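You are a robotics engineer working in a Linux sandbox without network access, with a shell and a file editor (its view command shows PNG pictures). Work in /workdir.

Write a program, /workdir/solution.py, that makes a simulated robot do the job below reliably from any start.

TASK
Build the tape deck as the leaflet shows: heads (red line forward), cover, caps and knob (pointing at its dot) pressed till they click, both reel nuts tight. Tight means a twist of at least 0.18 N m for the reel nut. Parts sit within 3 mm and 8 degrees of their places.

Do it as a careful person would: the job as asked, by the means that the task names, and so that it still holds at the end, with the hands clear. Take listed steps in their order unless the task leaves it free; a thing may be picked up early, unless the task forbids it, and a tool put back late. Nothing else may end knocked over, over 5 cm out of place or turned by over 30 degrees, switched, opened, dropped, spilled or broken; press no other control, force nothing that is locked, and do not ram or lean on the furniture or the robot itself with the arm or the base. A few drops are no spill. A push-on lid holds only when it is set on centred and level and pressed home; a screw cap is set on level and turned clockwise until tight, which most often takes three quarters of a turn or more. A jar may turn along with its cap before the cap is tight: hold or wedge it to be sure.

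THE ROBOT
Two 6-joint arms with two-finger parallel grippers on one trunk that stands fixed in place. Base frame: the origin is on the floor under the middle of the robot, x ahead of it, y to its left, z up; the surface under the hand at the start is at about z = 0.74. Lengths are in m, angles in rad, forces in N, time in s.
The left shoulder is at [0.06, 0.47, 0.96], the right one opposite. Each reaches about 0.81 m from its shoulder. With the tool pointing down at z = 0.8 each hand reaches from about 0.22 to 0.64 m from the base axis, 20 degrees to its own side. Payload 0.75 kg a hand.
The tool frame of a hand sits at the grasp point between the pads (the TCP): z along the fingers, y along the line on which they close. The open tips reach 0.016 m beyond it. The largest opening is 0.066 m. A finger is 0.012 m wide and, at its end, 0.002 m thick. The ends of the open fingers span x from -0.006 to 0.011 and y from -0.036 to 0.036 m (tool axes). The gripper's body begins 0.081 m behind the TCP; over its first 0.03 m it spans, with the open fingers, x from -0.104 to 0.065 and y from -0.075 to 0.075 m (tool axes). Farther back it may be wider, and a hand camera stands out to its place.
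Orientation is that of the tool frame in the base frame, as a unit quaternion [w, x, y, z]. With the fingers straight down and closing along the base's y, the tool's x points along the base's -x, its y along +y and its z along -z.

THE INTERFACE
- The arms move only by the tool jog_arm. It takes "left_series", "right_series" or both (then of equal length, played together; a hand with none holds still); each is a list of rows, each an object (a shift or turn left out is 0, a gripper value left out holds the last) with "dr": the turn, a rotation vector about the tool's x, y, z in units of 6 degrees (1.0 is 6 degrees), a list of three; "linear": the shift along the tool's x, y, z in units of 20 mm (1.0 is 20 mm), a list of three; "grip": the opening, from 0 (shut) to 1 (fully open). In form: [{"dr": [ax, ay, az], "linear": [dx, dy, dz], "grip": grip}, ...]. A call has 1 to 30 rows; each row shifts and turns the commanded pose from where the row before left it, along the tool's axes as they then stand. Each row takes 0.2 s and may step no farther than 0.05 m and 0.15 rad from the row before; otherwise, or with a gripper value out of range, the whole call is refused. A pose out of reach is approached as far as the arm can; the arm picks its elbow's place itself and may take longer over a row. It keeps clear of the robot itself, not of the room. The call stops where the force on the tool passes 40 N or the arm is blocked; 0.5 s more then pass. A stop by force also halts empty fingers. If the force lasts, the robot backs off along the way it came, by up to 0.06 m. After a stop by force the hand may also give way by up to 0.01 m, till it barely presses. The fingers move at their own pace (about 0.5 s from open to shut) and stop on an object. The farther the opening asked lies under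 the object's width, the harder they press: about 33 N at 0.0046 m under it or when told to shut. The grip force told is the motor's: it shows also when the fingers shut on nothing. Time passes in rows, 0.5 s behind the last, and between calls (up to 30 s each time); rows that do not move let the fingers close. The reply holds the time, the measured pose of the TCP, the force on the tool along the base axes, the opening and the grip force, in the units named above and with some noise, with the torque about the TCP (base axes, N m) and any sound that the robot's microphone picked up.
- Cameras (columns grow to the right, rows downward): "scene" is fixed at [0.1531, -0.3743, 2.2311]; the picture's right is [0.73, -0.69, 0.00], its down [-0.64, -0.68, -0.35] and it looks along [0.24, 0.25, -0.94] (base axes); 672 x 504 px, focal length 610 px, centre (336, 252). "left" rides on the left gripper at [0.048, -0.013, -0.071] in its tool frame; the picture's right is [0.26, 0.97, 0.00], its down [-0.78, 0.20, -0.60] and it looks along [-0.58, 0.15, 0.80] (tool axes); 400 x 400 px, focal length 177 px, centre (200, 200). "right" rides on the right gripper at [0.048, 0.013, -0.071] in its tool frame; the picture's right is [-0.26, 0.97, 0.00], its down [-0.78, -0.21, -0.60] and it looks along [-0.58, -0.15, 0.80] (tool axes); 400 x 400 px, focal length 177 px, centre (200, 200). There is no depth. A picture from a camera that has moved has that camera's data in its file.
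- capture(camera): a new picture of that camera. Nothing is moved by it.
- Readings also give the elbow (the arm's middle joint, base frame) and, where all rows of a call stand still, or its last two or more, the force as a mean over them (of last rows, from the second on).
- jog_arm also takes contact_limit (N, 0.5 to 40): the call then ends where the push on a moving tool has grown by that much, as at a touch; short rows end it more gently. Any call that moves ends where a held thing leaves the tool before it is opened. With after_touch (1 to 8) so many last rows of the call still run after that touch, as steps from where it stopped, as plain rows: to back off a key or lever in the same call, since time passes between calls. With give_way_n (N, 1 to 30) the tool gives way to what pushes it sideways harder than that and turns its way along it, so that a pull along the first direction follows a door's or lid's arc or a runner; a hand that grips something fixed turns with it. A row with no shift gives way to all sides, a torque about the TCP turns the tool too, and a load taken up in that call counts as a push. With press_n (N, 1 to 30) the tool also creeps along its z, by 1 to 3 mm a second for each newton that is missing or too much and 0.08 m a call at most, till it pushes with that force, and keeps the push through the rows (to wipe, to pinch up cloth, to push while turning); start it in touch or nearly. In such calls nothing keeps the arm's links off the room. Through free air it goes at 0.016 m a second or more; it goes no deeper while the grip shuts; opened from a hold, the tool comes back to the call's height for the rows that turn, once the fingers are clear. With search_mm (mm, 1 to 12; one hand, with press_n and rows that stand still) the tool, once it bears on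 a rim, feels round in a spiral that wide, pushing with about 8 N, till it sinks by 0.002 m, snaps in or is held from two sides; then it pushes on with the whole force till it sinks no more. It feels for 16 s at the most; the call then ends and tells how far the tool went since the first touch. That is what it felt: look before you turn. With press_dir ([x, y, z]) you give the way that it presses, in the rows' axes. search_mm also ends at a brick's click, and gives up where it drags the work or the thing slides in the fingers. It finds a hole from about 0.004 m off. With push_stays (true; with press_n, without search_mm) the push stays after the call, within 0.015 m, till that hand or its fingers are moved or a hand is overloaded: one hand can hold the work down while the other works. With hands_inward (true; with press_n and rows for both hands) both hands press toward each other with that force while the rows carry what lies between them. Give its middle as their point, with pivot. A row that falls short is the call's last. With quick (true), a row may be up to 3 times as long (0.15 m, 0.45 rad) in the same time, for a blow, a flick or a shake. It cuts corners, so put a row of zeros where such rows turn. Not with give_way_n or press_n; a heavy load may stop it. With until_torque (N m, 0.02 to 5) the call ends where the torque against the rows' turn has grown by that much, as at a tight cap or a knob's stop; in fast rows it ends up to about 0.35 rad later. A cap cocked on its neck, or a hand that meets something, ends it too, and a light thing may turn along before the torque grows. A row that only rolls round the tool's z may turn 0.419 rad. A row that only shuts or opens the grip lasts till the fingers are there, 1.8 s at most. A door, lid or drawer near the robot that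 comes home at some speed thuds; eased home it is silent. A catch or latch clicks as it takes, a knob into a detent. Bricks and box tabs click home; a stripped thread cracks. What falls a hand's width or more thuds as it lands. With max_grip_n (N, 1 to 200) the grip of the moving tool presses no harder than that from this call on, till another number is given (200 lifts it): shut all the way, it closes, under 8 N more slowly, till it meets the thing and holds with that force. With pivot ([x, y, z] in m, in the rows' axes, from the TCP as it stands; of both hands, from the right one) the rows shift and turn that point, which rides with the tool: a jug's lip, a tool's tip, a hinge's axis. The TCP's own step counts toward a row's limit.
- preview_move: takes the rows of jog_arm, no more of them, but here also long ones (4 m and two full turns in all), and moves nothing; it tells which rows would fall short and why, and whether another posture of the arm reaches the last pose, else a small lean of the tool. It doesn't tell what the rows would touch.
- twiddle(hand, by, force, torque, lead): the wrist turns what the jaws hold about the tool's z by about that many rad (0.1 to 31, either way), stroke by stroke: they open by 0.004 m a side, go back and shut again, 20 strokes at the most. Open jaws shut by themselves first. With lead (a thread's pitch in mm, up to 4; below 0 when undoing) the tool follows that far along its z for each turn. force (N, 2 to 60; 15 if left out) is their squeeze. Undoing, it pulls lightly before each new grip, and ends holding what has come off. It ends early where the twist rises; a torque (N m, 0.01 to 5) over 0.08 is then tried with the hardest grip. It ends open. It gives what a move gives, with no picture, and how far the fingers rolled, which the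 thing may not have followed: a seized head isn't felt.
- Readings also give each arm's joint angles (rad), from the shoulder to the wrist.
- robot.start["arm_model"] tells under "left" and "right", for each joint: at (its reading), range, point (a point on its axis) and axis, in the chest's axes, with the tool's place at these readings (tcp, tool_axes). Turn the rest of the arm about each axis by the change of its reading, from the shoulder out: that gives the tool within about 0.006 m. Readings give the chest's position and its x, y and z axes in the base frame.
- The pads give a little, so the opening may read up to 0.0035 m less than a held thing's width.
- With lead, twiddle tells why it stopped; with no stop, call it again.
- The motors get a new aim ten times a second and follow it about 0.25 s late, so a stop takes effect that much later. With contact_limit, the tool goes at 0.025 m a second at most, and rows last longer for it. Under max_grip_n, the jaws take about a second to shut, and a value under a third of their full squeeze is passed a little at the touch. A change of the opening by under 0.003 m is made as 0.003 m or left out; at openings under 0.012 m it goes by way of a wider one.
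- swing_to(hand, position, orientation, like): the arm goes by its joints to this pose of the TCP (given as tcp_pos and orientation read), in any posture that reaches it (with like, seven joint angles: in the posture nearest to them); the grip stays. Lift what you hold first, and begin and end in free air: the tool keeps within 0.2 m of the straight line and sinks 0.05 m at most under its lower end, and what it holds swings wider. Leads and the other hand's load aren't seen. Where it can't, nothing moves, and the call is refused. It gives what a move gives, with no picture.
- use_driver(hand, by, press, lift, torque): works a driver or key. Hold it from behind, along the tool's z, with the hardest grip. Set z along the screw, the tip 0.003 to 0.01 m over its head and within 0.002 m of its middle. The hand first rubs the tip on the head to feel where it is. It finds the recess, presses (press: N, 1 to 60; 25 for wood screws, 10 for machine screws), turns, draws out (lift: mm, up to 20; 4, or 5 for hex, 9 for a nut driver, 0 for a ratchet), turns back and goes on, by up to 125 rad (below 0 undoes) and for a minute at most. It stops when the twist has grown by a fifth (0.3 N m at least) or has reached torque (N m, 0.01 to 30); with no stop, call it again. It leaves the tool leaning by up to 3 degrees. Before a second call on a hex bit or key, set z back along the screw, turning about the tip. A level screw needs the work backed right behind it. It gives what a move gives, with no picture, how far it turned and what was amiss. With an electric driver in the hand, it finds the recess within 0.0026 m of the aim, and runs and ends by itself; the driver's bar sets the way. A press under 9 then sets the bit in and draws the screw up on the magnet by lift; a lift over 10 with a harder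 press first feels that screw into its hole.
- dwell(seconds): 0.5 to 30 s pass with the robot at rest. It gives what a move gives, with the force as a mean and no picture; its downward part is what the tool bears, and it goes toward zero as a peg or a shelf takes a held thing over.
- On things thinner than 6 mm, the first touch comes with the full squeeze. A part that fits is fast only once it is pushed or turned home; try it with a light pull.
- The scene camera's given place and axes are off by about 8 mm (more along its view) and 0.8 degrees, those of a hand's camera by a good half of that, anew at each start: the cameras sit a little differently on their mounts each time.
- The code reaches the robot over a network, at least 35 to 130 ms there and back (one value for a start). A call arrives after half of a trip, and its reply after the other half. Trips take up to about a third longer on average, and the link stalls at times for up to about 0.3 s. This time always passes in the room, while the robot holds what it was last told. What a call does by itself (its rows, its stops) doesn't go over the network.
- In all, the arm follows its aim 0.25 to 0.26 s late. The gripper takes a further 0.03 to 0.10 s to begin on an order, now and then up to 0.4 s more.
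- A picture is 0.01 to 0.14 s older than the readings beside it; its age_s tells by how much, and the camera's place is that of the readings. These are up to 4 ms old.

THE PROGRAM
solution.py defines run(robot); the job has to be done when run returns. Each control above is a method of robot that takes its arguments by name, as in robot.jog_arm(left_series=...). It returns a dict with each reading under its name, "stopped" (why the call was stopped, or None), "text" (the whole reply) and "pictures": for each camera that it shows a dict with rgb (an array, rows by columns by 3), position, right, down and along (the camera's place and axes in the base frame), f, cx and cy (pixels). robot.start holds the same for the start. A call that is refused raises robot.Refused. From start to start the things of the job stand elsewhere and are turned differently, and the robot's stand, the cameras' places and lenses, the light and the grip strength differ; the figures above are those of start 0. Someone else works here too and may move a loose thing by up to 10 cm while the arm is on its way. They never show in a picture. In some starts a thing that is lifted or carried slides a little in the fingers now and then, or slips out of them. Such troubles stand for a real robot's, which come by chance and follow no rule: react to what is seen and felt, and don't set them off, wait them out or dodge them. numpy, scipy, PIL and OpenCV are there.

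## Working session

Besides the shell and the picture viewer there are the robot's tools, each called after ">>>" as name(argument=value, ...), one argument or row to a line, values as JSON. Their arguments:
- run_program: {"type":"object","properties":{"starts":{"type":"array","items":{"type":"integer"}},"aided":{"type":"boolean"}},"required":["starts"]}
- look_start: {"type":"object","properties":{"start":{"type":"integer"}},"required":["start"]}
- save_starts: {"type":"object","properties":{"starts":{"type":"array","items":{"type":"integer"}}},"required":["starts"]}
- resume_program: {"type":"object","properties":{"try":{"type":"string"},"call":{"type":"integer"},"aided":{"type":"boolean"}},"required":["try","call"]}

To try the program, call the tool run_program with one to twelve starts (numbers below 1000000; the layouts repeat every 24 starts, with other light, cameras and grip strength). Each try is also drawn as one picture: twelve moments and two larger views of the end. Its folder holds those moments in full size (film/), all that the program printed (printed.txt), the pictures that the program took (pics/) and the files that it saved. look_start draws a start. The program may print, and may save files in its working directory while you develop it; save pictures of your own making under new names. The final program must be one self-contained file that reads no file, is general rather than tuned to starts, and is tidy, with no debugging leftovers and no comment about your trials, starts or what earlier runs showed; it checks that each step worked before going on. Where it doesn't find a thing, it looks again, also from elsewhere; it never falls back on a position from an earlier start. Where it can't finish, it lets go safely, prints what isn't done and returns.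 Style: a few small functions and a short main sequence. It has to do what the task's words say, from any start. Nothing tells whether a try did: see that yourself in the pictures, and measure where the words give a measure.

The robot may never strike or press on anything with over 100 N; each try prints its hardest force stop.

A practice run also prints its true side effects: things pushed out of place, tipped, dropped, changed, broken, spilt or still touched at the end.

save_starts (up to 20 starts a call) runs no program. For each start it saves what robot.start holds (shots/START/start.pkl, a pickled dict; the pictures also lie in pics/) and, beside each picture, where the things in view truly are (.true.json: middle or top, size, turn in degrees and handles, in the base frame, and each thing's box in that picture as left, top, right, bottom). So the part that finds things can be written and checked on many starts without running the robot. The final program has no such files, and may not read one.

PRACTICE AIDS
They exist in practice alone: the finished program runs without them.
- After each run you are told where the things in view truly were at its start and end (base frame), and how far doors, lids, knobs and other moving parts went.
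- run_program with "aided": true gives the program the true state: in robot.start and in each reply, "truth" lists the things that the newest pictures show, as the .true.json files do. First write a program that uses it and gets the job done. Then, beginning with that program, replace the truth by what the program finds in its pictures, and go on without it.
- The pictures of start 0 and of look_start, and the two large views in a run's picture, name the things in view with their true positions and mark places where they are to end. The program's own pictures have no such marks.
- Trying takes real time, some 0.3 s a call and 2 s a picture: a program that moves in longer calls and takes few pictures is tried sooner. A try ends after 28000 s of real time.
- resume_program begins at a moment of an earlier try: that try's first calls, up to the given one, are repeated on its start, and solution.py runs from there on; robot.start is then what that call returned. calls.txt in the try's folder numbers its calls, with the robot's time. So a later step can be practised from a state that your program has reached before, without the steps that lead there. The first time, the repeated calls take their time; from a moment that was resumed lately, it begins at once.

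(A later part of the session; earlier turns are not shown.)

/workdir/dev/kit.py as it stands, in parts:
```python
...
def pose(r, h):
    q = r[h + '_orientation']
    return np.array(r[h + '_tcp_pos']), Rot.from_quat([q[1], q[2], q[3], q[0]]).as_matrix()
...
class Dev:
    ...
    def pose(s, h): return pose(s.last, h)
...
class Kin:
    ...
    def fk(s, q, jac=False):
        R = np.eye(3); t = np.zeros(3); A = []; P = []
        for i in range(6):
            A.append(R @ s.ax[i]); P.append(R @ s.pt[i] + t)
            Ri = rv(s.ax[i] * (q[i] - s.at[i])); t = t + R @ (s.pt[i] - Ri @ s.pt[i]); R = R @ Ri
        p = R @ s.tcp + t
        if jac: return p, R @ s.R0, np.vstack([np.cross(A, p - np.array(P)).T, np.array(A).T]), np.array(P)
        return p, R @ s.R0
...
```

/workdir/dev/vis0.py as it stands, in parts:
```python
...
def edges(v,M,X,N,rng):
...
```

View /tmp/m.png

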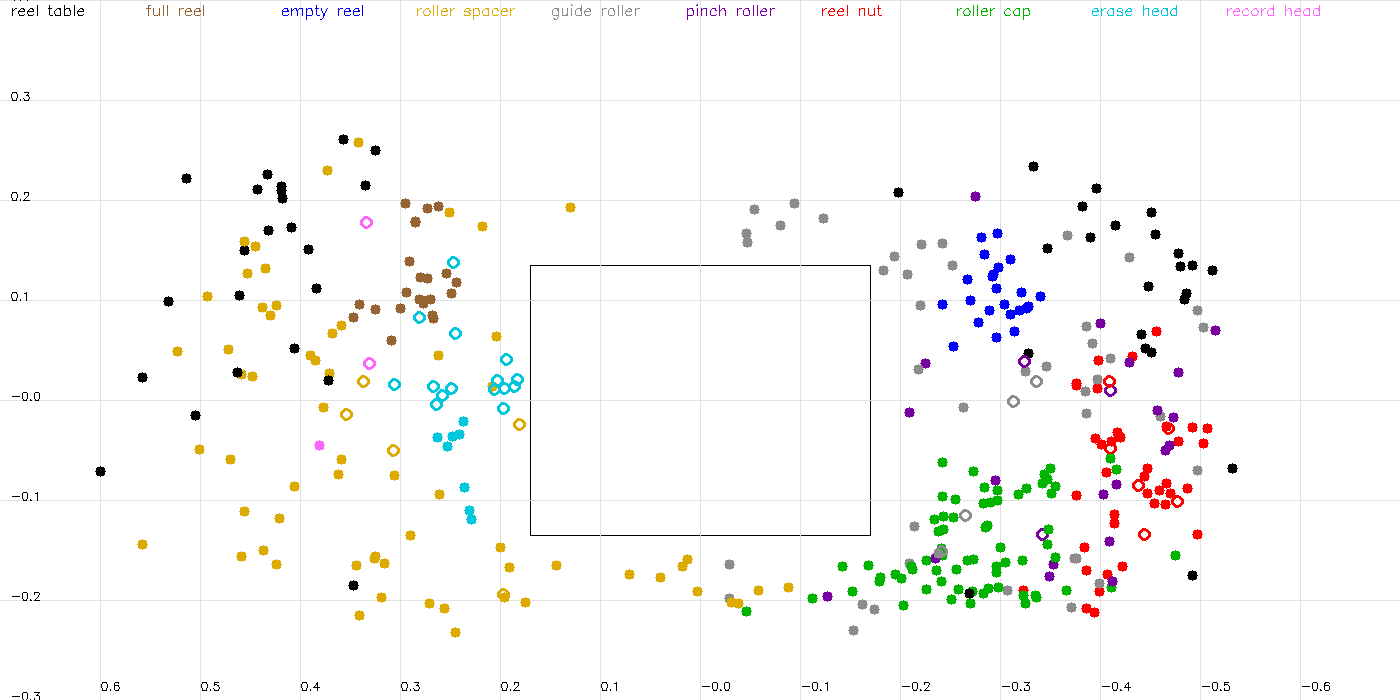

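```bash
mkdir -p /workdir/src; cd /workdir; cat > src/a_base.py <<'E'
"""Builds the tape deck with two arms, guided by their hand cameras.

All places are kept in the deck's frame: origin in the middle of its top plate, x to the back, y to the left, z up.
"""
import cv2
import numpy as np
from numpy.linalg import inv, norm
from scipy.spatial.transform import Rotation

cv2.setNumThreads(1)
MM, DEG = 1e-3, np.pi / 180
EX, EY, EZ = np.eye(3)


class Trouble(Exception):
    """A step did not work out."""


# ---------------------------------------------------------------- poses

def frame(R=np.eye(3), p=(0, 0, 0)):
    """Pose matrix (or a stack of them) from rotation and position."""
    R, p = np.asarray(R), np.asarray(p)
    M = np.zeros(np.broadcast_shapes(R.shape[:-2], p.shape[:-1]) + (4, 4))
    M[..., :3, :3], M[..., :3, 3], M[..., 3, 3] = R, p, 1
    return M


def turn(axis, angle):
    """Pose (or a stack of them) turned about a unit axis."""
    K, a = np.cross(np.eye(3), axis), np.asarray(angle, float)[..., None, None]
    return frame(np.eye(3) + np.sin(a) * K + (1 - np.cos(a)) * (K @ K))


def shift(x=0., y=0., z=0.):
    return frame(p=np.stack(np.broadcast_arrays(x, y, z), -1))


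def twist(x):
    """Pose from a shift and a rotation vector."""
    return frame(cv2.Rodrigues(np.array(x[3:6], float))[0], x[:3])


def untwist(M):
    return np.r_[M[:3, 3], Rotation.from_matrix(M[:3, :3]).as_rotvec()]


def place(M, points):
    return np.asarray(points) @ np.swapaxes(M[..., :3, :3], -1, -2) + (M[..., None, :3, 3] if M.ndim > 2 else M[:3, 3])


def unit(v):
    return v / (norm(v, axis=-1, keepdims=True) + 1e-12)


def angle_between(a, b):
    return np.arccos(np.clip((unit(a) * unit(b)).sum(-1), -1, 1))


def grid(*axes):
    """All combinations of the axes' values, one flat array for each axis."""
    return [g.ravel() for g in np.meshgrid(*axes, indexing='ij')]


def slopes(function, x, step=1e-5):
    """Value and Jacobian of a vector function."""
    y = function(x)
    return y, np.stack([(function(x + d) - y) / step for d in np.eye(len(x)) * step], -1)


# ---------------------------------------------------------------- kinematics (shoulder frame, right arm's signs)

ELBOW, FOREARM, HAND = np.array([.0595, 0, .3]), .3, .2
LOW = np.array([-1.6, -1.7, .25, -2.97, -1.65, -2.97])
HIGH = np.array([1.6, 1.17, 3.0, 2.97, 1.65, 2.97])


def links(q):
    """Poses of elbow and tool."""
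    q = np.moveaxis(q, -1, 0)
    elbow = turn(EZ, q[0]) @ turn(EY, q[1]) @ frame(p=ELBOW)
    wrist = elbow @ turn(EY, q[2]) @ shift(z=FOREARM)
    return elbow, wrist @ turn(EZ, q[3]) @ turn(EY, q[4]) @ turn(EZ, q[5]) @ shift(z=HAND)


def forward(q):
    return links(q)[1]


def inverse(M):
    """Joint angles for both wrist postures, shape (..., 2, 6); NaN where out of reach."""
    w = M[..., :3, 3] - HAND * M[..., :3, 2]
    upper, bend = norm(ELBOW), np.arctan2(ELBOW[0], ELBOW[2])
    cos = ((w * w).sum(-1) - upper ** 2 - FOREARM ** 2) / (2 * upper * FOREARM)
    e = np.arccos(np.where(abs(cos) <= 1, cos, np.nan))
    q1, q3 = np.arctan2(w[..., 1], w[..., 0]), e + bend
    q2 = (np.arctan2(norm(w[..., :2], axis=-1), w[..., 2]) - bend
          - np.arctan2(FOREARM * np.sin(e), upper + FOREARM * np.cos(e)))
    W = turn(EY, -q2 - q3) @ turn(EZ, -q1) @ M
    return np.stack([np.stack([q1, q2, q3, np.arctan2(s * W[..., 1, 2], s * W[..., 0, 2]),
                               s * np.arccos(np.clip(W[..., 2, 2], -1, 1)),
                               np.arctan2(s * W[..., 2, 1], -s * W[..., 2, 0])], -1) for s in (1, -1)], -2)

E
cat > src/b_room.py <<'E'

# ---------------------------------------------------------------- the deck, the gripper and room to move

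PLATE = np.array([134.6, 161.7]) * MM
TABLE = -72 * MM
GUIDE_POSTS, PINCH_POST, CAPSTAN = [(-40, 138), (-40, -138)], (-92, -94), (-69, -94)
SPINDLES, KNOB_SHAFT, SOCKETS = [(58, 80), (58, -80)], (-103, 124.5), [(-68, 49), (-68, 12), (-68, -25)]
OPEN, TIP, TIP_MIDDLE = 66 * MM, 15.5 * MM, 3 * MM


def box_points(xs, ys, zs, step):
    """Points on the faces of a box given in mm."""
    axes = [np.linspace(a, b, int(np.ceil((b - a) / step)) + 1) for a, b in (xs, ys, zs)]
    P = np.stack(grid(*axes), -1)
    return P[((P == P.min(0)) | (P == P.max(0))).any(1)] * MM


def finger_points(width):
    """Points on both fingers at an opening, shape (2, n, 3)."""
    z = np.array([15.5, 12, 8, 3, -3, -10, -18, -27, -37, -48, -60])
    back = np.minimum(15.5 - z, 65)
    half, inner, outer = 5 + .35 * back, .08 * back, 2 + .45 * back
    P = np.concatenate([np.c_[3 + a * half, width / 2 / MM + y, z] for a in (-1, -.4, .4, 1) for y in (inner, outer)])
    return np.stack([P, P * [1, -1, 1]]) * MM


BODY = np.concatenate([box_points((-18, 28), (-75, 75), (-100, -71), 15), box_points((40, 66), (-28, 28), (-96, -70), 14),
                       box_points((-35, 20), (-24, 24), (-200, -100), 25), box_points((-117, -66), (-25, 25), (-141, -101), 17),
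                       box_points((-66, -35), (-25, 25), (-125, -105), 25)])


class Room:
    """Height map of all that the gripper must keep off. Whatever clears it can also rise straight up."""
    CELL, HALF = 1.5 * MM, np.array([.7, .9])

    def __init__(self, shapes):
        """shapes: point sets, each taken as its outline from above at its greatest height."""
        self.exact = np.full(np.int32(2 * self.HALF / self.CELL), TABLE, np.float32)
        for points in sorted(shapes, key=lambda P: P[:, 2].max()):
            outline = cv2.convexHull(np.int32(((points[:, :2] + self.HALF) / self.CELL)[:, ::-1] * 16 - 8))
            cv2.fillConvexPoly(self.exact, outline, float(points[:, 2].max()), cv2.LINE_8, 4)
        self.fine = cv2.dilate(self.exact, np.ones((3, 3)))
        self.coarse = cv2.dilate(self.exact, np.ones((11, 11)))

    def above(self, points, heights):
        i = np.int32(np.clip((points[..., :2] + self.HALF) / self.CELL, 0, np.array(heights.shape) - 1))
        return points[..., 2] - heights[i[..., 0], i[..., 1]]

    def clearance(self, tools, width, load=None):
        """Least height of the gripper (and of the points it carries) over the map, for each tool pose."""
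        near = finger_points(width).reshape(-1, 3)
        near = near if load is None else np.r_[near, load]
        return np.minimum(self.above(place(tools, near), self.fine).min(-1),
                          self.above(place(tools, BODY), self.coarse).min(-1) - 5 * MM)


def block(xs, ys, top):
    return box_points(xs, ys, (top - 1, top), 1000)


def disc(x, y, radius, top):
    a = np.arange(16) * np.pi / 8
    return np.c_[x + radius * np.cos(a), y + radius * np.sin(a), np.full(16, top)] * MM


DECK = ([block((-136, 136), (-171, 171), 0), block((-88, -48), (-46, 70), 10), disc(*CAPSTAN, 4, 25),
         disc(*KNOB_SHAFT, 3, 12)] + [disc(*p, 3, 33) for p in GUIDE_POSTS + [PINCH_POST]]
        + [disc(*p, 4, 37) for p in SPINDLES])
LEAFLET = [block((225 + 20 * i, 450), (-230, 230), -20 + 50 * i) for i in range(6)]

E
cat > src/c_arm.py <<'E'

# ---------------------------------------------------------------- an arm with its camera

PLAY = np.array([5, 13.5, 4.5, 3, 3, 2]) * MM       # how far each joint trails its aim by friction, rad
SAG = np.array([0, 8.5, 0, 0, 0, 0]) * MM
TRAVEL_COST = np.array([1, 1, 1, .5, .5, .35])


def rows_between(A, B):
    """Rows of jog_arm that lead from pose A to pose B."""
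    x = untwist(inv(A) @ B)
    n = int(max(norm(x[:3]) / .047, norm(x[3:]) / .145)) + 1
    return [{'linear': (twist(-x * i / n)[:3, :3] @ x[:3] / n / .02).tolist(), 'dr': (x[3:] / n / (6 * DEG)).tolist()}
            for i in range(n)]


class Arm:
    """Moves one arm. Its calibration holds base pose (6), joint offsets (6) and camera mounting (6)."""

    def __init__(self, robot, name):
        self.robot, self.name, self.side = robot, name, 1 if name == 'right' else -1
        self.signs = np.array([self.side, 1, 1, self.side, 1, self.side])
        self.shoulder = np.array([.06, -.47 * self.side, .96])
        self.lag, self.opening, self.held = np.zeros(6), OPEN, None
        self.read(robot.start)
        picture = robot.start['pictures'][name]
        axes = Rotation.from_matrix(np.array([picture[k] for k in ('right', 'down', 'along')]).T).as_matrix()
        self.nominal_mount = inv(forward(self.q)) @ frame(axes, picture['position'] - self.shoulder)
        self.guess_deck(np.array([.49, -.11, .812]))

    def guess_deck(self, middle):
        """Starts the calibration afresh, with the deck about there in the robot's frame."""
        self.cal = np.r_[self.shoulder - middle, np.zeros(15)]
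        self.doubt = np.diag(np.r_[.05, .05, .01, .003, .003, .05, 1e-4, [.05] * 5, [.005] * 3, [.008] * 3] ** 2)

    def read(self, reply):
        """Takes in a reply; the finely read places of tool and elbow sharpen the coarse joint angles."""
        self.reply, get = reply, lambda key: np.array(reply[f'{self.name}_{key}'])
        tool = frame(Rotation.from_quat(np.roll(get('orientation'), -1)).as_matrix(), get('tcp_pos') - self.shoulder)
        coarse = np.delete(get('joint angles'), 2) * self.signs

        def misfit(q):
            elbow, M = links(q)
            return np.r_[untwist(inv(tool) @ M) * [8, 8, 8, .7, .7, .7], q - coarse,
                         8 * (elbow[:3, 3] + self.shoulder - get('elbow'))]
        error, J = slopes(misfit, coarse)
        self.q = coarse - np.linalg.lstsq(J, error, rcond=None)[0]
        self.width = float(get('gripper_width'))
        return reply

    def tool(self, q=None, cal=None):
        """True tool pose at the joint readings q."""
        q, cal = self.q if q is None else q, self.cal if cal is None else cal
        return twist(cal[:6]) @ forward(q + cal[6:12])

    def mount(self, cal=None):
        return self.nominal_mount @ twist((self.cal if cal is None else cal)[12:])

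    def solve(self, tools):
        """Joint readings, shape (..., 2, 6), that put the tool there; NaN beyond reach or limits."""
        q = inverse(inv(twist(self.cal[:6])) @ tools) - self.cal[6:12]
        return np.where(((q > LOW) & (q < HIGH)).all(-1, keepdims=True), q, np.nan)

    def nearest(self, tool, q=None):
        """The joint readings for a tool pose that lie next to q."""
        q = self.q if q is None else q
        options = inverse(inv(twist(self.cal[:6])) @ tool) - self.cal[6:12]
        options = q + (options - q + np.pi) % (2 * np.pi) - np.pi
        best = options[np.argmin(np.nan_to_num(abs(options - q).sum(1), nan=99))]
        if not ((best > LOW - .07) & (best < HIGH + .05)).all():
            raise Trouble('a pose is out of reach')
        return best

    def jog(self, rows, **options):
        for i in range(0, len(rows), 30):
            self.read(self.robot.jog_arm(**{self.name + '_series': rows[i:i + 30]}, **options))
            if self.reply['stopped']:
                break
        return self.reply

    def follow(self, path, **options):
        """Leads the joints through a path, aiming ahead of it by their friction."""
        rows, last, aim = [], self.q, forward(self.q + self.lag - SAG)
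        for q in path:
            self.lag = np.clip(self.lag + 12 * np.sign(q - last) * np.maximum(abs(q - last) - 1e-3, 0), -PLAY, PLAY)
            last, before, aim = q, aim, forward(q + self.lag - SAG)
            rows += rows_between(before, aim)
        return self.jog(rows + [{}], **options)

    def line(self, goal, step=.02, **options):
        """Moves the tool straight to a pose."""
        start, path = self.tool(), [self.q]
        x = untwist(inv(start) @ goal)
        n = int(max(norm(x[:3]) / step, norm(x[3:]) / .12)) + 1
        for i in range(1, n + 1):
            path.append(self.nearest(start @ twist(x * i / n), path[-1]))
        return self.follow(path[1:], **options)

    def rise(self, height, **options):
        return self.line(shift(z=height) @ self.tool(), **options)

    def settle(self, goal, tolerance=.8 * MM, tries=6, point=(0, 0, TIP)):
        """Repeats small moves until a point of the tool is where the goal pose has it."""
        for attempt in range(tries):
            miss = place(goal, point) - place(self.tool(), point)
            if norm(miss * [1, 1, .6]) < tolerance and norm(untwist(inv(goal) @ self.tool())[3:]) < .02:
                return True
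            share = 1 if norm(miss) > 2.5 * MM else .65
            self.line(self.tool() @ twist(share * untwist(inv(self.tool()) @ goal)))
        return False

    def route(self, goal, room):
        """A joint path to the goal, arched as much as it takes to clear the room."""
        load = None if self.held is None else self.held.points()
        t = np.linspace(0, 1, 60)[:, None]
        for arch in (0, .06, .12, .2, .3, .45, .6, .8):
            path = self.q + t * (goal - self.q) - arch * np.minimum(1, 5 * np.minimum(t, 1 - t)) * np.eye(6)[1]
            free = room.clearance(self.tool(path), self.opening, load)
            if (free > np.minimum(.03, np.minimum(free[0] + t[:, 0] * .15, free[-1] + (1 - t[:, 0]) * .15) - .004)).all():
                break
        else:
            raise Trouble('no free way')
        tools = forward(path)
        size = np.max([norm(np.diff(tools[:, :3, 3], axis=0), axis=1) / .04, abs(np.diff(path, axis=0)).max(1) / .2,
                       norm(np.diff(tools[:, :3, :3], axis=0), axis=(1, 2)) / .19], 0)
        gone = np.r_[0, np.cumsum(size + 1e-9)]
        marks = np.linspace(0, gone[-1], int(gone[-1]) + 2)[1:]
        return np.stack([np.interp(marks, gone, joint) for joint in path.T], 1)

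    def travel(self, goal, room):
        for attempt in range(4):
            self.follow(self.route(goal, room))
            if abs(self.q - goal).max() < .08:
                return
        raise Trouble(f'the {self.name} arm does not get where it should')

    def park(self, room):
        goal = np.r_[-.25 * self.side, -.75, 1.9, self.q[3:]]
        if abs(self.q - goal).max() > .1:
            self.travel(goal, room)

    def grip(self, width, **options):
        self.opening = min(width, OPEN)
        return self.jog([{'grip': self.opening / OPEN}], **options)

    def aim_camera(self, target, distance, room, direction=-EZ, heading=None):
        """Joint readings that show the target above the fingertips, seen as nearly along direction as may be."""
        azimuth, slant, roll = grid(np.arange(16) * np.pi / 8, np.arange(0, 61, 10) * DEG, np.arange(18) * np.pi / 9)
        rays = turn(EZ, azimuth) @ turn(EY, np.pi - slant) @ turn(EZ, roll)
        tools = frame(p=target) @ rays @ shift(z=-distance) @ turn(EX, -.25) @ inv(self.mount())
        q = self.solve(tools)
        cost = 6 * angle_between(rays[:, :3, 2], direction)[:, None] + .5 * abs(q - self.q) @ TRAVEL_COST
        if heading is not None:
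            cost += 3 * angle_between(-rays[:, :3, 1], np.array([np.cos(heading), np.sin(heading), 0]))[:, None]
        cost[room.clearance(tools, self.opening) < .025] = np.nan
        if np.isnan(cost).all():
            raise Trouble('no view of that place')
        return q[np.unravel_index(np.nanargmin(cost), cost.shape)]

    def snap(self):
        return Picture(self, self.robot.capture(camera=self.name)['pictures'][self.name])

E
cat > src/d_calib.py <<'E'

# ---------------------------------------------------------------- pictures and calibration

def sample(image, uv):
    """Bilinear look-up; zero outside the picture."""
    flat = np.float32(uv).reshape(-1, uv.shape[-2], 2)
    values = cv2.remap(image, flat, None, cv2.INTER_LINEAR)
    return values.reshape(uv.shape[:-1] + image.shape[2:])


class Picture:
    """A hand camera's picture, with the arm's state when it was taken."""

    def __init__(self, arm, data):
        self.arm, self.q, self.width = arm, arm.q.copy(), arm.width
        self.rgb, self.focal = np.float32(data['rgb']), data['f']
        self.centre = np.array([data['cx'], data['cy']]) - .5
        self.update()

    def update(self):
        """Takes the camera's pose from the arm's calibration, and marks what the fingers leave in view."""
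        self.camera = self.arm.tool(self.q) @ self.arm.mount()
        self.view = inv(self.camera)
        self.free = np.ones(self.rgb.shape[:2], np.float32)
        for finger in finger_points(self.width):
            uv = self.pixels(place(inv(self.arm.mount()), finger))
            cv2.fillConvexPoly(self.free, cv2.convexHull(np.int32(np.clip(uv, -3000, 3000))), 0)
        self.free = cv2.erode(self.free, np.ones((5, 5)), borderValue=0)

    def pixels(self, points):
        return points[..., :2] / np.maximum(points[..., 2:], .004) * self.focal + self.centre

    def project(self, points):
        return self.pixels(place(self.view, points))

    def ground(self, uv, z):
        """The point at height z that a pixel shows."""
        ray = self.camera[:3, :3] @ np.r_[(np.asarray(uv) - self.centre) / self.focal, 1]
        return self.camera[:3, 3] + ray * (z - self.camera[2, 3]) / ray[2]


def strokes(corners, count):
    """Points along the given line pieces, with a second point a little further along each."""
    t = np.linspace(.03, .97, count)[:, None]
    return (np.concatenate([a + t * (b - a) for a, b in corners]),
            np.concatenate([a + t * (b - a) + MM * unit(b - a) for a, b in corners]))


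PLATE_CORNERS = np.array([[1, 1, 0], [1, -1, 0], [-1, -1, 0], [-1, 1, 0]]) * np.r_[PLATE, 0]
PLATE_EDGES = strokes(zip(PLATE_CORNERS, np.roll(PLATE_CORNERS, -1, 0)), 50)
FINGER_LINES = np.array([[(-13.5, 36.5, -15), (-3.5, 33.7, 12.5)], [(-.5, 33.2, 15.8), (6.5, 33, 15.2)],
                         [(6.8, 38.7, 15.5), (10, 45.3, 0)]]) * MM
FINGER_EDGES = strokes([*FINGER_LINES[:, ::-1], *(FINGER_LINES * [1, -1, 1])], 8)


def find_steps(picture, image, free, view, edges, reach):
    """Where the image steps from bright to dark across the projected edges (dark lies left of their way)."""
    points = place(view, edges[0])
    uv = picture.pixels(points)
    along = unit(picture.pixels(place(view, edges[1])) - uv)
    normal = along[:, ::-1] * [1, -1]
    s = np.arange(-reach - 2, reach + 2.01, .5)
    probes = uv[:, None] + s[:, None] * normal[:, None]
    profile = np.mean([sample(image, probes + k * along[:, None]) for k in (-1, 0, 1)], 0)
    seen = sample(free, probes) > .99
    step = (profile[:, :-4] - profile[:, 4:]) * (profile[:, :-4] > 1.5 * profile[:, 4:]) * seen[:, :-4] * seen[:, 4:]
    best = np.clip((step * np.exp(-.5 * (s[2:-2] / reach) ** 2)).argmax(1), 2, step.shape[1] - 3)
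    peak = np.take_along_axis(step, best[:, None] + np.arange(-2, 3), 1)
    weight = np.maximum(peak - .5 * peak.max(1, keepdims=True), 1e-9)
    offset = s[best + 2] + .5 * weight @ np.arange(-2, 3) / weight.sum(1)
    good = (peak[:, 2] > 25) & (peak.min(1) > 0) & (points[:, 2] > .02)
    return good, uv + offset[:, None] * normal, normal, seen[:, len(s) // 2] & (points[:, 2] > .02)


def edge_evidence(picture, image, free, view_of, edges, cal, reach):
    """Normal equations that a picture's edges give for the calibration, and the share of edges that fit."""
    view = view_of(cal)
    good, found, normal, seen = find_steps(picture, image, free, view, edges, reach)
    error, J = slopes(lambda x: ((picture.pixels(place(twist(x) @ view, edges[0][good])) - found[good])
                                 * normal[good]).sum(1), np.zeros(6))
    scale = max(.5, reach / 4)
    weight = 1 / (scale ** 2 + error ** 2)
    H, g = J.T @ (J * weight[:, None]), J.T @ (weight * error)
    wobble = inv(np.eye(6) + H * np.repeat([.15 * MM, .001], 3) ** 2)
    K = slopes(lambda c: untwist(view_of(c) @ inv(view)), cal)[1]
    return K.T @ wobble @ H @ K, K.T @ wobble @ g, (abs(error) < 1).sum() / max(seen.sum(), 20)


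def calibrate(arm, pictures, prior, reaches, with_fingers=False):
    """Fits the arm's calibration to the plate's edges (and the fingers'); returns how well the worst picture fits."""
    mean, information = prior[0], inv(prior[1])
    sources = [(p, p.rgb.min(2), p.free, lambda c, p=p: inv(arm.tool(p.q, c) @ arm.mount(c)), PLATE_EDGES) for p in pictures]
    if with_fingers:
        brightest = np.max([p.rgb.mean(2) for p in pictures], 0)
        sources.append((pictures[0], brightest, np.ones_like(brightest), lambda c: inv(arm.mount(c)), FINGER_EDGES))
    for reach in reaches:
        H, g, fits = zip(*[edge_evidence(*source, arm.cal, reach) for source in sources])
        arm.doubt = inv(information + sum(H))
        arm.cal = arm.cal - arm.doubt @ (sum(g) + information @ (arm.cal - mean))
    for p in pictures:
        p.update()
    return min(fits)


def spot_deck(picture):
    """Shift of the white plate with its dark head block from where the calibration has it."""
    cell = 5 * MM
    x, y = np.meshgrid(np.arange(-90, 91) * cell, np.arange(-110, 111) * cell, indexing='ij')
    uv = picture.project(np.stack([x, y, 0 * x], -1))
    blue, seen = sample(picture.rgb.min(2), uv), sample(picture.free, uv)
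    white = (np.clip(blue / np.percentile(blue[seen > .5], 95), .3, .7) - .5) * seen
    x, y = x[55:-55, 70:-70], y[55:-55, 70:-70]
    pattern = np.where((abs(x) < PLATE[0]) & (abs(y) < PLATE[1]), 1., -1.5)
    pattern[(abs(x + .068) < .02) & (abs(y - .012) < .058)] = -3
    score = cv2.filter2D(np.float32(white), -1, np.float32(pattern), borderType=cv2.BORDER_CONSTANT)
    return np.r_[(np.unravel_index(score.argmax(), score.shape) - np.array([90, 110])) * cell, 0]


def find_deck(arm, room):
    """Finds the deck from high above; returns the picture and the calibration that was assumed before."""
    for side, ahead in ((0, 0), (0, -.08), (.12, 0), (-.12, 0), (0, .08)):
        middle = arm.shoulder - arm.cal[:3]
        arm.travel(arm.aim_camera(np.array([ahead, side, 0]), .42, room), room)
        picture = arm.snap()
        arm.guess_deck(middle + spot_deck(picture))
        prior = arm.cal, arm.doubt
        if calibrate(arm, [picture], prior, (20, 16, 12, 8, 5, 3, 3)) > .6:
            return picture, prior
        arm.guess_deck(middle)
    raise Trouble('the deck is not to be seen')


def learn_arm(arm, room):
    """Looks at the deck with the wrist in many postures, to learn the arm's errors and where the deck is."""
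    first, prior = find_deck(arm, room)
    pictures = [first]
    outward = np.arctan2(*-arm.cal[1::-1])
    for heading, distance, x in ((2.6, .34, 0), (1.7, .3, -.04), (.8, .26, 0), (0, .3, 0), (-.8, .26, -.04), (-1.7, .3, 0), (-2.6, .24, -.04)):
        target = np.array([x, -.04 * arm.side, 0])
        arm.travel(arm.aim_camera(target, distance, room, heading=outward + heading * arm.side), room)
        pictures.append(arm.snap())
        calibrate(arm, pictures[-1:], (arm.cal, arm.doubt), (20, 12, 6))
        calibrate(arm, pictures, prior, (6, 4, 3))
    if calibrate(arm, pictures, prior, (12, 8, 5, 3, 2, 2), with_fingers=True) < .4:
        raise Trouble(f'the {arm.name} camera does not agree with its arm')
    return pictures

E
cat > dev/hooks.py <<'E'

# ==== development hooks
import pickle, time, sys
np.set_printoptions(precision=3, suppress=True, linewidth=220)
_log = open('dev.txt', 'w'); _t0 = time.time(); _pics = []
def say(*a): print('%5.0f' % (time.time() - _t0), *a, file=_log, flush=True)
_snap = Arm.snap
def _snap2(self):
    p = _snap(self); p.index = len(_pics); _pics.append(p); p.cal0 = self.cal.copy(); return p
Arm.snap = _snap2
def dump(arms, **extra):
    pickle.dump(dict(pics=[dict(arm=p.arm.name, q=p.q, width=p.width, rgb=np.uint8(p.rgb), f=p.focal, cal=p.cal0, tag=getattr(p, 'tag', '')) for p in _pics],
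                     arms={a.name: dict(cal=a.cal, doubt=a.doubt, nominal_mount=a.nominal_mount) for a in arms}, **extra), open('dump.pkl', 'wb'))
E
cat > dev/exp1.py <<'E'
def run(robot):
    left, right = arms = Arm(robot, 'left'), Arm(robot, 'right')
    room = Room(DECK + LEAFLET + [block((-300, 300), (-700, 700), 0)])
    try:
        left.park(room)
        for arm, other in ((right, left), (left, right)):
            pics = learn_arm(arm, room)
            say(arm.name, arm.reply['clock'], arm.cal * 1e3, '\n', np.sqrt(np.diag(arm.doubt)) * 1e3, '\ndeck', place(inv(twist(arm.cal[:6])), np.zeros(3)) + arm.shoulder)
            if arm is right: left.guess_deck(right.shoulder - right.cal[:3])
            s = -arm.side
            for x, y, d in [(.15, .1, .33), (-.19, .06, .28), (-.14, .28, .27), (-.12, .48, .27), (.02, .38, .27), (.16, .46, .27), (.14, .26, .27)]:
                arm.travel(arm.aim_camera(np.array([x, y * s, TABLE]), d, room), room)
                p = arm.snap(); p.tag = 'survey'
            errs = []
            for k in range(3):
                P = np.array([(-.04, .138 * s, .06), (-.09, .09 * s, .06), (-.12, .3 * s, .03)][k])
                az = np.arctan2(*(P - arm.cal[:3])[1::-1])
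                M = frame(p=P) @ turn(EZ, az + .4) @ turn(EY, np.pi - .55) @ turn(EZ, np.pi)
                q = arm.solve(shift(z=.04) @ M); q = q[~np.isnan(q[:, 0])]
                if not len(q): continue
                arm.travel(q[np.argmin(abs(q - arm.q).sum(1))], room)
                e = [(arm.tool() - shift(z=.04) @ M)[:3, 3] * 1e3]
                arm.line(shift(z=.015) @ M); e.append((arm.tool() - shift(z=.015) @ M)[:3, 3] * 1e3)
                for i in range(4):
                    arm.settle(shift(z=.015) @ M, 1e-5, 1); e.append((arm.tool() - shift(z=.015) @ M)[:3, 3] * 1e3)
                arm.line(M); e.append((arm.tool() - M)[:3, 3] * 1e3)
                say('settle', *np.round(e, 1)); arm.rise(.04)
            arm.park(room)
    finally:
        say('clock', right.reply['clock']); dump(arms)
E
cat > build.sh <<'E'
#!/bin/sh
# build.sh [dev files...] : solution.py from src/, with optional dev files appended
cd /workdir; cat src/*.py "$@" > solution.py; python3 -m py_compile solution.py && wc -l solution.py
E
chmod +x build.sh; ./build.sh dev/hooks.py dev/exp1.py
cat > /tmp/a.py <<'E'
import os; os.chdir('/tmp')
exec(open('/workdir/solution.py').read())
class R: start=pickle.load(open('/workdir/shots/3/start.pkl','rb'))
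for n in('left','right'):
    a=Arm(R,n); print(a.q,untwist(a.nominal_mount),a.solve(a.tool()))
    t=time.time(); room=Room(DECK+LEAFLET); q=a.aim_camera(np.zeros(3),.42,room); print(q,time.time()-t,len(a.route(q,room)))
    p=Picture(a,R.start['pictures'][n]); print(spot_deck(p))
    for E,M in((PLATE_EDGES,p.view),(FINGER_EDGES,inv(a.mount()))):
        g,f,nn,s=find_steps(p,p.rgb.min(2),p.free,M,E,10); uv=p.pixels(place(M,E[0])); print(np.c_[uv,nn][4::len(uv)//(4 if E is PLATE_EDGES else 6)], p.project(np.zeros(3)))
E
python3 /tmp/a.py
```

```text
525 solution.pyTraceback (most recent call last):
  File "/tmp/a.py", line 2, in <module>
    exec(open('/workdir/solution.py').read())
    ~~~~^^^^^^^^^^^^^^^^^^^^^^^^^^^^^^^^^^^^^
  File "<string>", line 385, in <module>
  File "<string>", line 381, in strokes
ValueError: need at least one array to concatenate
```

```bash
cd /workdir; sed -i 's/strokes(zip(PLATE_CORNERS, np.roll(PLATE_CORNERS, -1, 0)), 50)/strokes(np.stack([PLATE_CORNERS, np.roll(PLATE_CORNERS, -1, 0)], 1), 50)/' src/d_calib.py; ./build.sh dev/hooks.py dev/exp1.py; python3 /tmp/a.py
```

```text
525 solution.py
[-1.042  0.177  1.248 -0.001  1.738 -1.038] [ 0.048 -0.013 -0.072 -0.544 -0.418  1.263] [[nan nan nan nan nan nan]
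 [nan nan nan nan nan nan]]
[-0.912  0.388  0.99  -0.125  1.061 -2.428] 0.11461186408996582 13
[-0.095  0.01   0.   ]
[[129.325 233.863  -0.153   0.988]
 [  8.187 207.172  -0.903   0.43 ]
 [-19.422 104.588   0.233  -0.972]
 [149.643 158.69    0.995   0.101]] [ 73.038 184.945]
[[257.548 224.23    0.981  -0.195]
 [254.663 187.086   0.873   0.487]
 [276.592 188.674  -0.49    0.872]
 [126.135 190.661  -0.881  -0.473]
 [139.546 158.298  -0.997  -0.077]
 [114.322 150.973   0.092   0.996]] [ 73.038 184.945]
[0.919 0.36  1.333 0.    1.472 0.913] [ 0.049  0.012 -0.071 -0.447 -0.583  1.76 ] [[0.919 0.36  1.333 0.    1.472 0.913]
 [  nan   nan   nan   nan   nan   nan]]
[ 0.778  0.33   0.901 -0.001  1.485  2.447] 0.08242487907409668 13
[-0.05 -0.02  0.  ]
[[295.073 247.525   0.136   0.991]
 [160.853 257.975  -0.848   0.53 ]
 [121.251 156.313  -0.249  -0.968]
 [333.905 125.182   0.985   0.173]] [223.449 209.941]
[[277.957 198.145   0.88   -0.476]
 [261.089 160.796   0.997  -0.071]
 [282.728 151.693  -0.099   0.995]
 [144.012 218.597  -0.982  -0.191]
 [144.851 186.66   -0.875   0.484]
 [120.422 191.411   0.496   0.868]] [223.449 209.941]
```

>>> run_program(
  starts=[19],
)

```text
start 19: the program ran to its end; ended at 148 s after 103 calls; force stops 0; side effects: none; picture: runs/012_start19/film.png
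truly, at the start (base frame, m): reel table middle [0.37, 0.359, 0.748], turned -22.0 degrees; full reel middle [0.638, 0.054, 0.782], turned -108.0 degrees; reel table middle [0.653, -0.637, 0.748], turned 39.0 degrees; empty reel middle [0.587, -0.525, 0.782], turned -67.0 degrees; roller spacer middle [0.505, -0.037, 0.745], turned -141.0 degrees; guide roller middle [0.472, -0.459, 0.759], turned -37.0 degrees; roller spacer middle [0.465, 0.207, 0.745], turned -34.0 degrees; guide roller middle [0.288, -0.479, 0.747], turned -13.0 degrees; roller spacer middle [0.6, 0.215, 0.745], turned -83.0 degrees; pinch roller middle [0.48, -0.565, 0.754], turned -114.0 degrees; reel nut middle [0.346, -0.617, 0.761], turned 26.0 degrees; reel nut middle [0.4, -0.719, 0.749], turned 42.0 degrees; roller cap middle [0.342, -0.496, 0.746], turned -43.0 degrees; roller cap middle [0.294, -0.541, 0.746], turned 84.0 degrees; roller cap middle [0.297, -0.588, 0.746], turned -27.0 degrees; erase head middle [0.524, 0.04, 0.75], turned 17.0 degrees
truly, at the end (base frame, m): reel table middle [0.37, 0.359, 0.748], turned -22.0 degrees; full reel middle [0.638, 0.054, 0.782], turned -108.0 degrees; reel table middle [0.653, -0.637, 0.748], turned 39.0 degrees; empty reel middle [0.587, -0.525, 0.782], turned -67.0 degrees; roller spacer middle [0.505, -0.037, 0.745], turned -141.0 degrees; guide roller middle [0.472, -0.459, 0.759], turned -37.0 degrees; roller spacer middle [0.465, 0.207, 0.745], turned -34.0 degrees; roller spacer middle [0.6, 0.215, 0.745], turned -83.0 degrees; pinch roller middle [0.48, -0.565, 0.754], turned -114.0 degrees; reel nut middle [0.346, -0.617, 0.761], turned 26.0 degrees; reel nut middle [0.4, -0.719, 0.749], turned 42.0 degrees; roller cap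 middle [0.294, -0.541, 0.746], turned 84.0 degrees; roller cap middle [0.297, -0.588, 0.746], turned -27.0 degrees; erase head middle [0.524, 0.04, 0.75], turned 17.0 degrees; record head middle [0.408, 0.123, 0.758], turned -85.0 degrees; play head middle [0.516, 0.109, 0.75], turned 177.0 degrees
```

```bash
cd /workdir; ls runs | tail -2; cat runs/012*/dev.txt
```

```text
011_start4
012_start19
   16 right 31.6 [-417.26  -218.598  145.946    1.86     2.942    8.162    0.      -0.239    0.301  -27.233  -14.956  -77.628   -0.948    4.216    6.148    6.345   -0.791   -3.692] 
 [0.75  1.097 0.71  1.694 2.392 2.864 0.1   3.77  2.597 1.047 1.54  3.707 0.254 0.203 0.221 0.709 1.872 1.561] 
deck [ 0.479 -0.255  0.815]
   32 settle [1.2 1.4 2.9] [-0.8 -0.8 -4.6] [-1.2  1.   2.5] [-1.1 -1.4 -4. ] [-0.3  2.6  2.8] [-0.2 -1.8 -3.2] [ 3.  -0.6  2.4]
   36 settle [3.5 2.9 2.4] [-1.6 -0.4 -3.5] [-0.9 -1.   2. ] [-1.5  0.4 -3.5] [ 1.5 -1.4  3.9] [ 1.2  1.1 -1.4] [ 0.2 -0.1 -0.7]
   39 settle [2.7 1.2 2.1] [-2.5  0.3 -4.8] [ 0.1 -1.   3.7] [-1.6  1.3 -4.2] [0.7 0.8 3. ] [ 0.7 -2.2 -2. ] [-1.   2.4  0.2]
   57 left 115.4 [-414.217  718.455  145.41     1.156    3.058   -1.01    -0.      -2.679    0.252   10.92     9.063   15.441    1.334    0.117   -9.1      1.586   -9.337    4.001] 
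 [2.089 1.025 1.434 2.582 2.323 3.145 0.1   4.86  4.263 1.24  1.755 4.752 0.311 0.229 0.289 0.836 2.132 1.959] 
deck [ 0.475 -0.248  0.817]
   69 settle [ 1.3 -2.8  4.5] [ 2.7  1.4 -1.4] [-0.6  2.7 -2.6] [-0.1  0.5  0.4] [ 0.9 -1.   1.7] [-0.4 -0.1  1. ] [-0.6 -2.8  0.1]
   71 clock 84.0
```

```bash
cd /workdir; python3 - <<'E'
s=open('src/c_arm.py').read()
a=s.index("    def settle("); b=s.index("    def route(")
s=s[:a]+'''    def settle(self, goal, tolerance=.8 * MM, tries=7, point=(0, 0, TIP)):
        """Brings a point of the tool to where the goal pose has it, every joint's play taken up for going down."""
        target = self.nearest(goal)
        sinking = self.nearest(shift(z=-2 * MM) @ goal) - target
        way = np.where(sinking > 0, 1, -1)
        for attempt in range(tries):
            miss = place(goal, point) - place(self.tool(), point)
            if attempt and norm(miss * [1, 1, .5]) < tolerance:
                return True
            share = 1 if attempt == 0 or norm(miss) > 3 * MM else .6
            before = self.q + self.lag - SAG
            self.lag = way * PLAY
            aim = self.q + share * (target - self.q) + self.lag - SAG
            poses = forward(np.array([before] + [aim - way * SLACK * k for k in (1, 1, .3, 0)]))
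            self.jog([row for A, B in zip(poses, poses[1:]) for row in rows_between(A, B)] + [{}])
        return False

'''+s[b:]
s=s.replace("PLAY = np.array([5, 13.5, 4.5, 3, 3, 2]) * MM       # how far each joint trails its aim by friction, rad","PLAY = np.array([4, 9, 4, 2.5, 2.5, 2]) * MM        # how far each joint trails its aim by friction, rad\nSLACK = np.array([15, 32, 15, 12, 12, 10]) * MM     # a step back that surely reverses each joint")
open('src/c_arm.py','w').write(s)
s=open('dev/exp1.py').read()
s=s.replace("for i in range(4):","for i in range(6):").replace("arm.settle(shift(z=.015) @ M, 1e-5, 1); e.append((arm.tool() - shift(z=.015) @ M)[:3, 3] * 1e3)","pass")
s=s.replace("                arm.line(M);","""                j0 = arm.jog; Q = []
                def jj(*a, **k):
                    r = j0(*a, **k); e.append((arm.tool() - shift(z=.015) @ M)[:3, 3] * 1e3); Q.append((arm.q - arm.nearest(shift(z=.015) @ M)) * 1e3); return r
                arm.jog = jj; arm.settle(shift(z=.015) @ M, 1e-5, 6); del arm.jog; say('   sd', np.std(Q[1:], 0))
                arm.line(M);""")
open('dev/exp1.py','w').write(s)
E
./build.sh dev/hooks.py dev/exp1.py
```

```text
537 solution.py
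```

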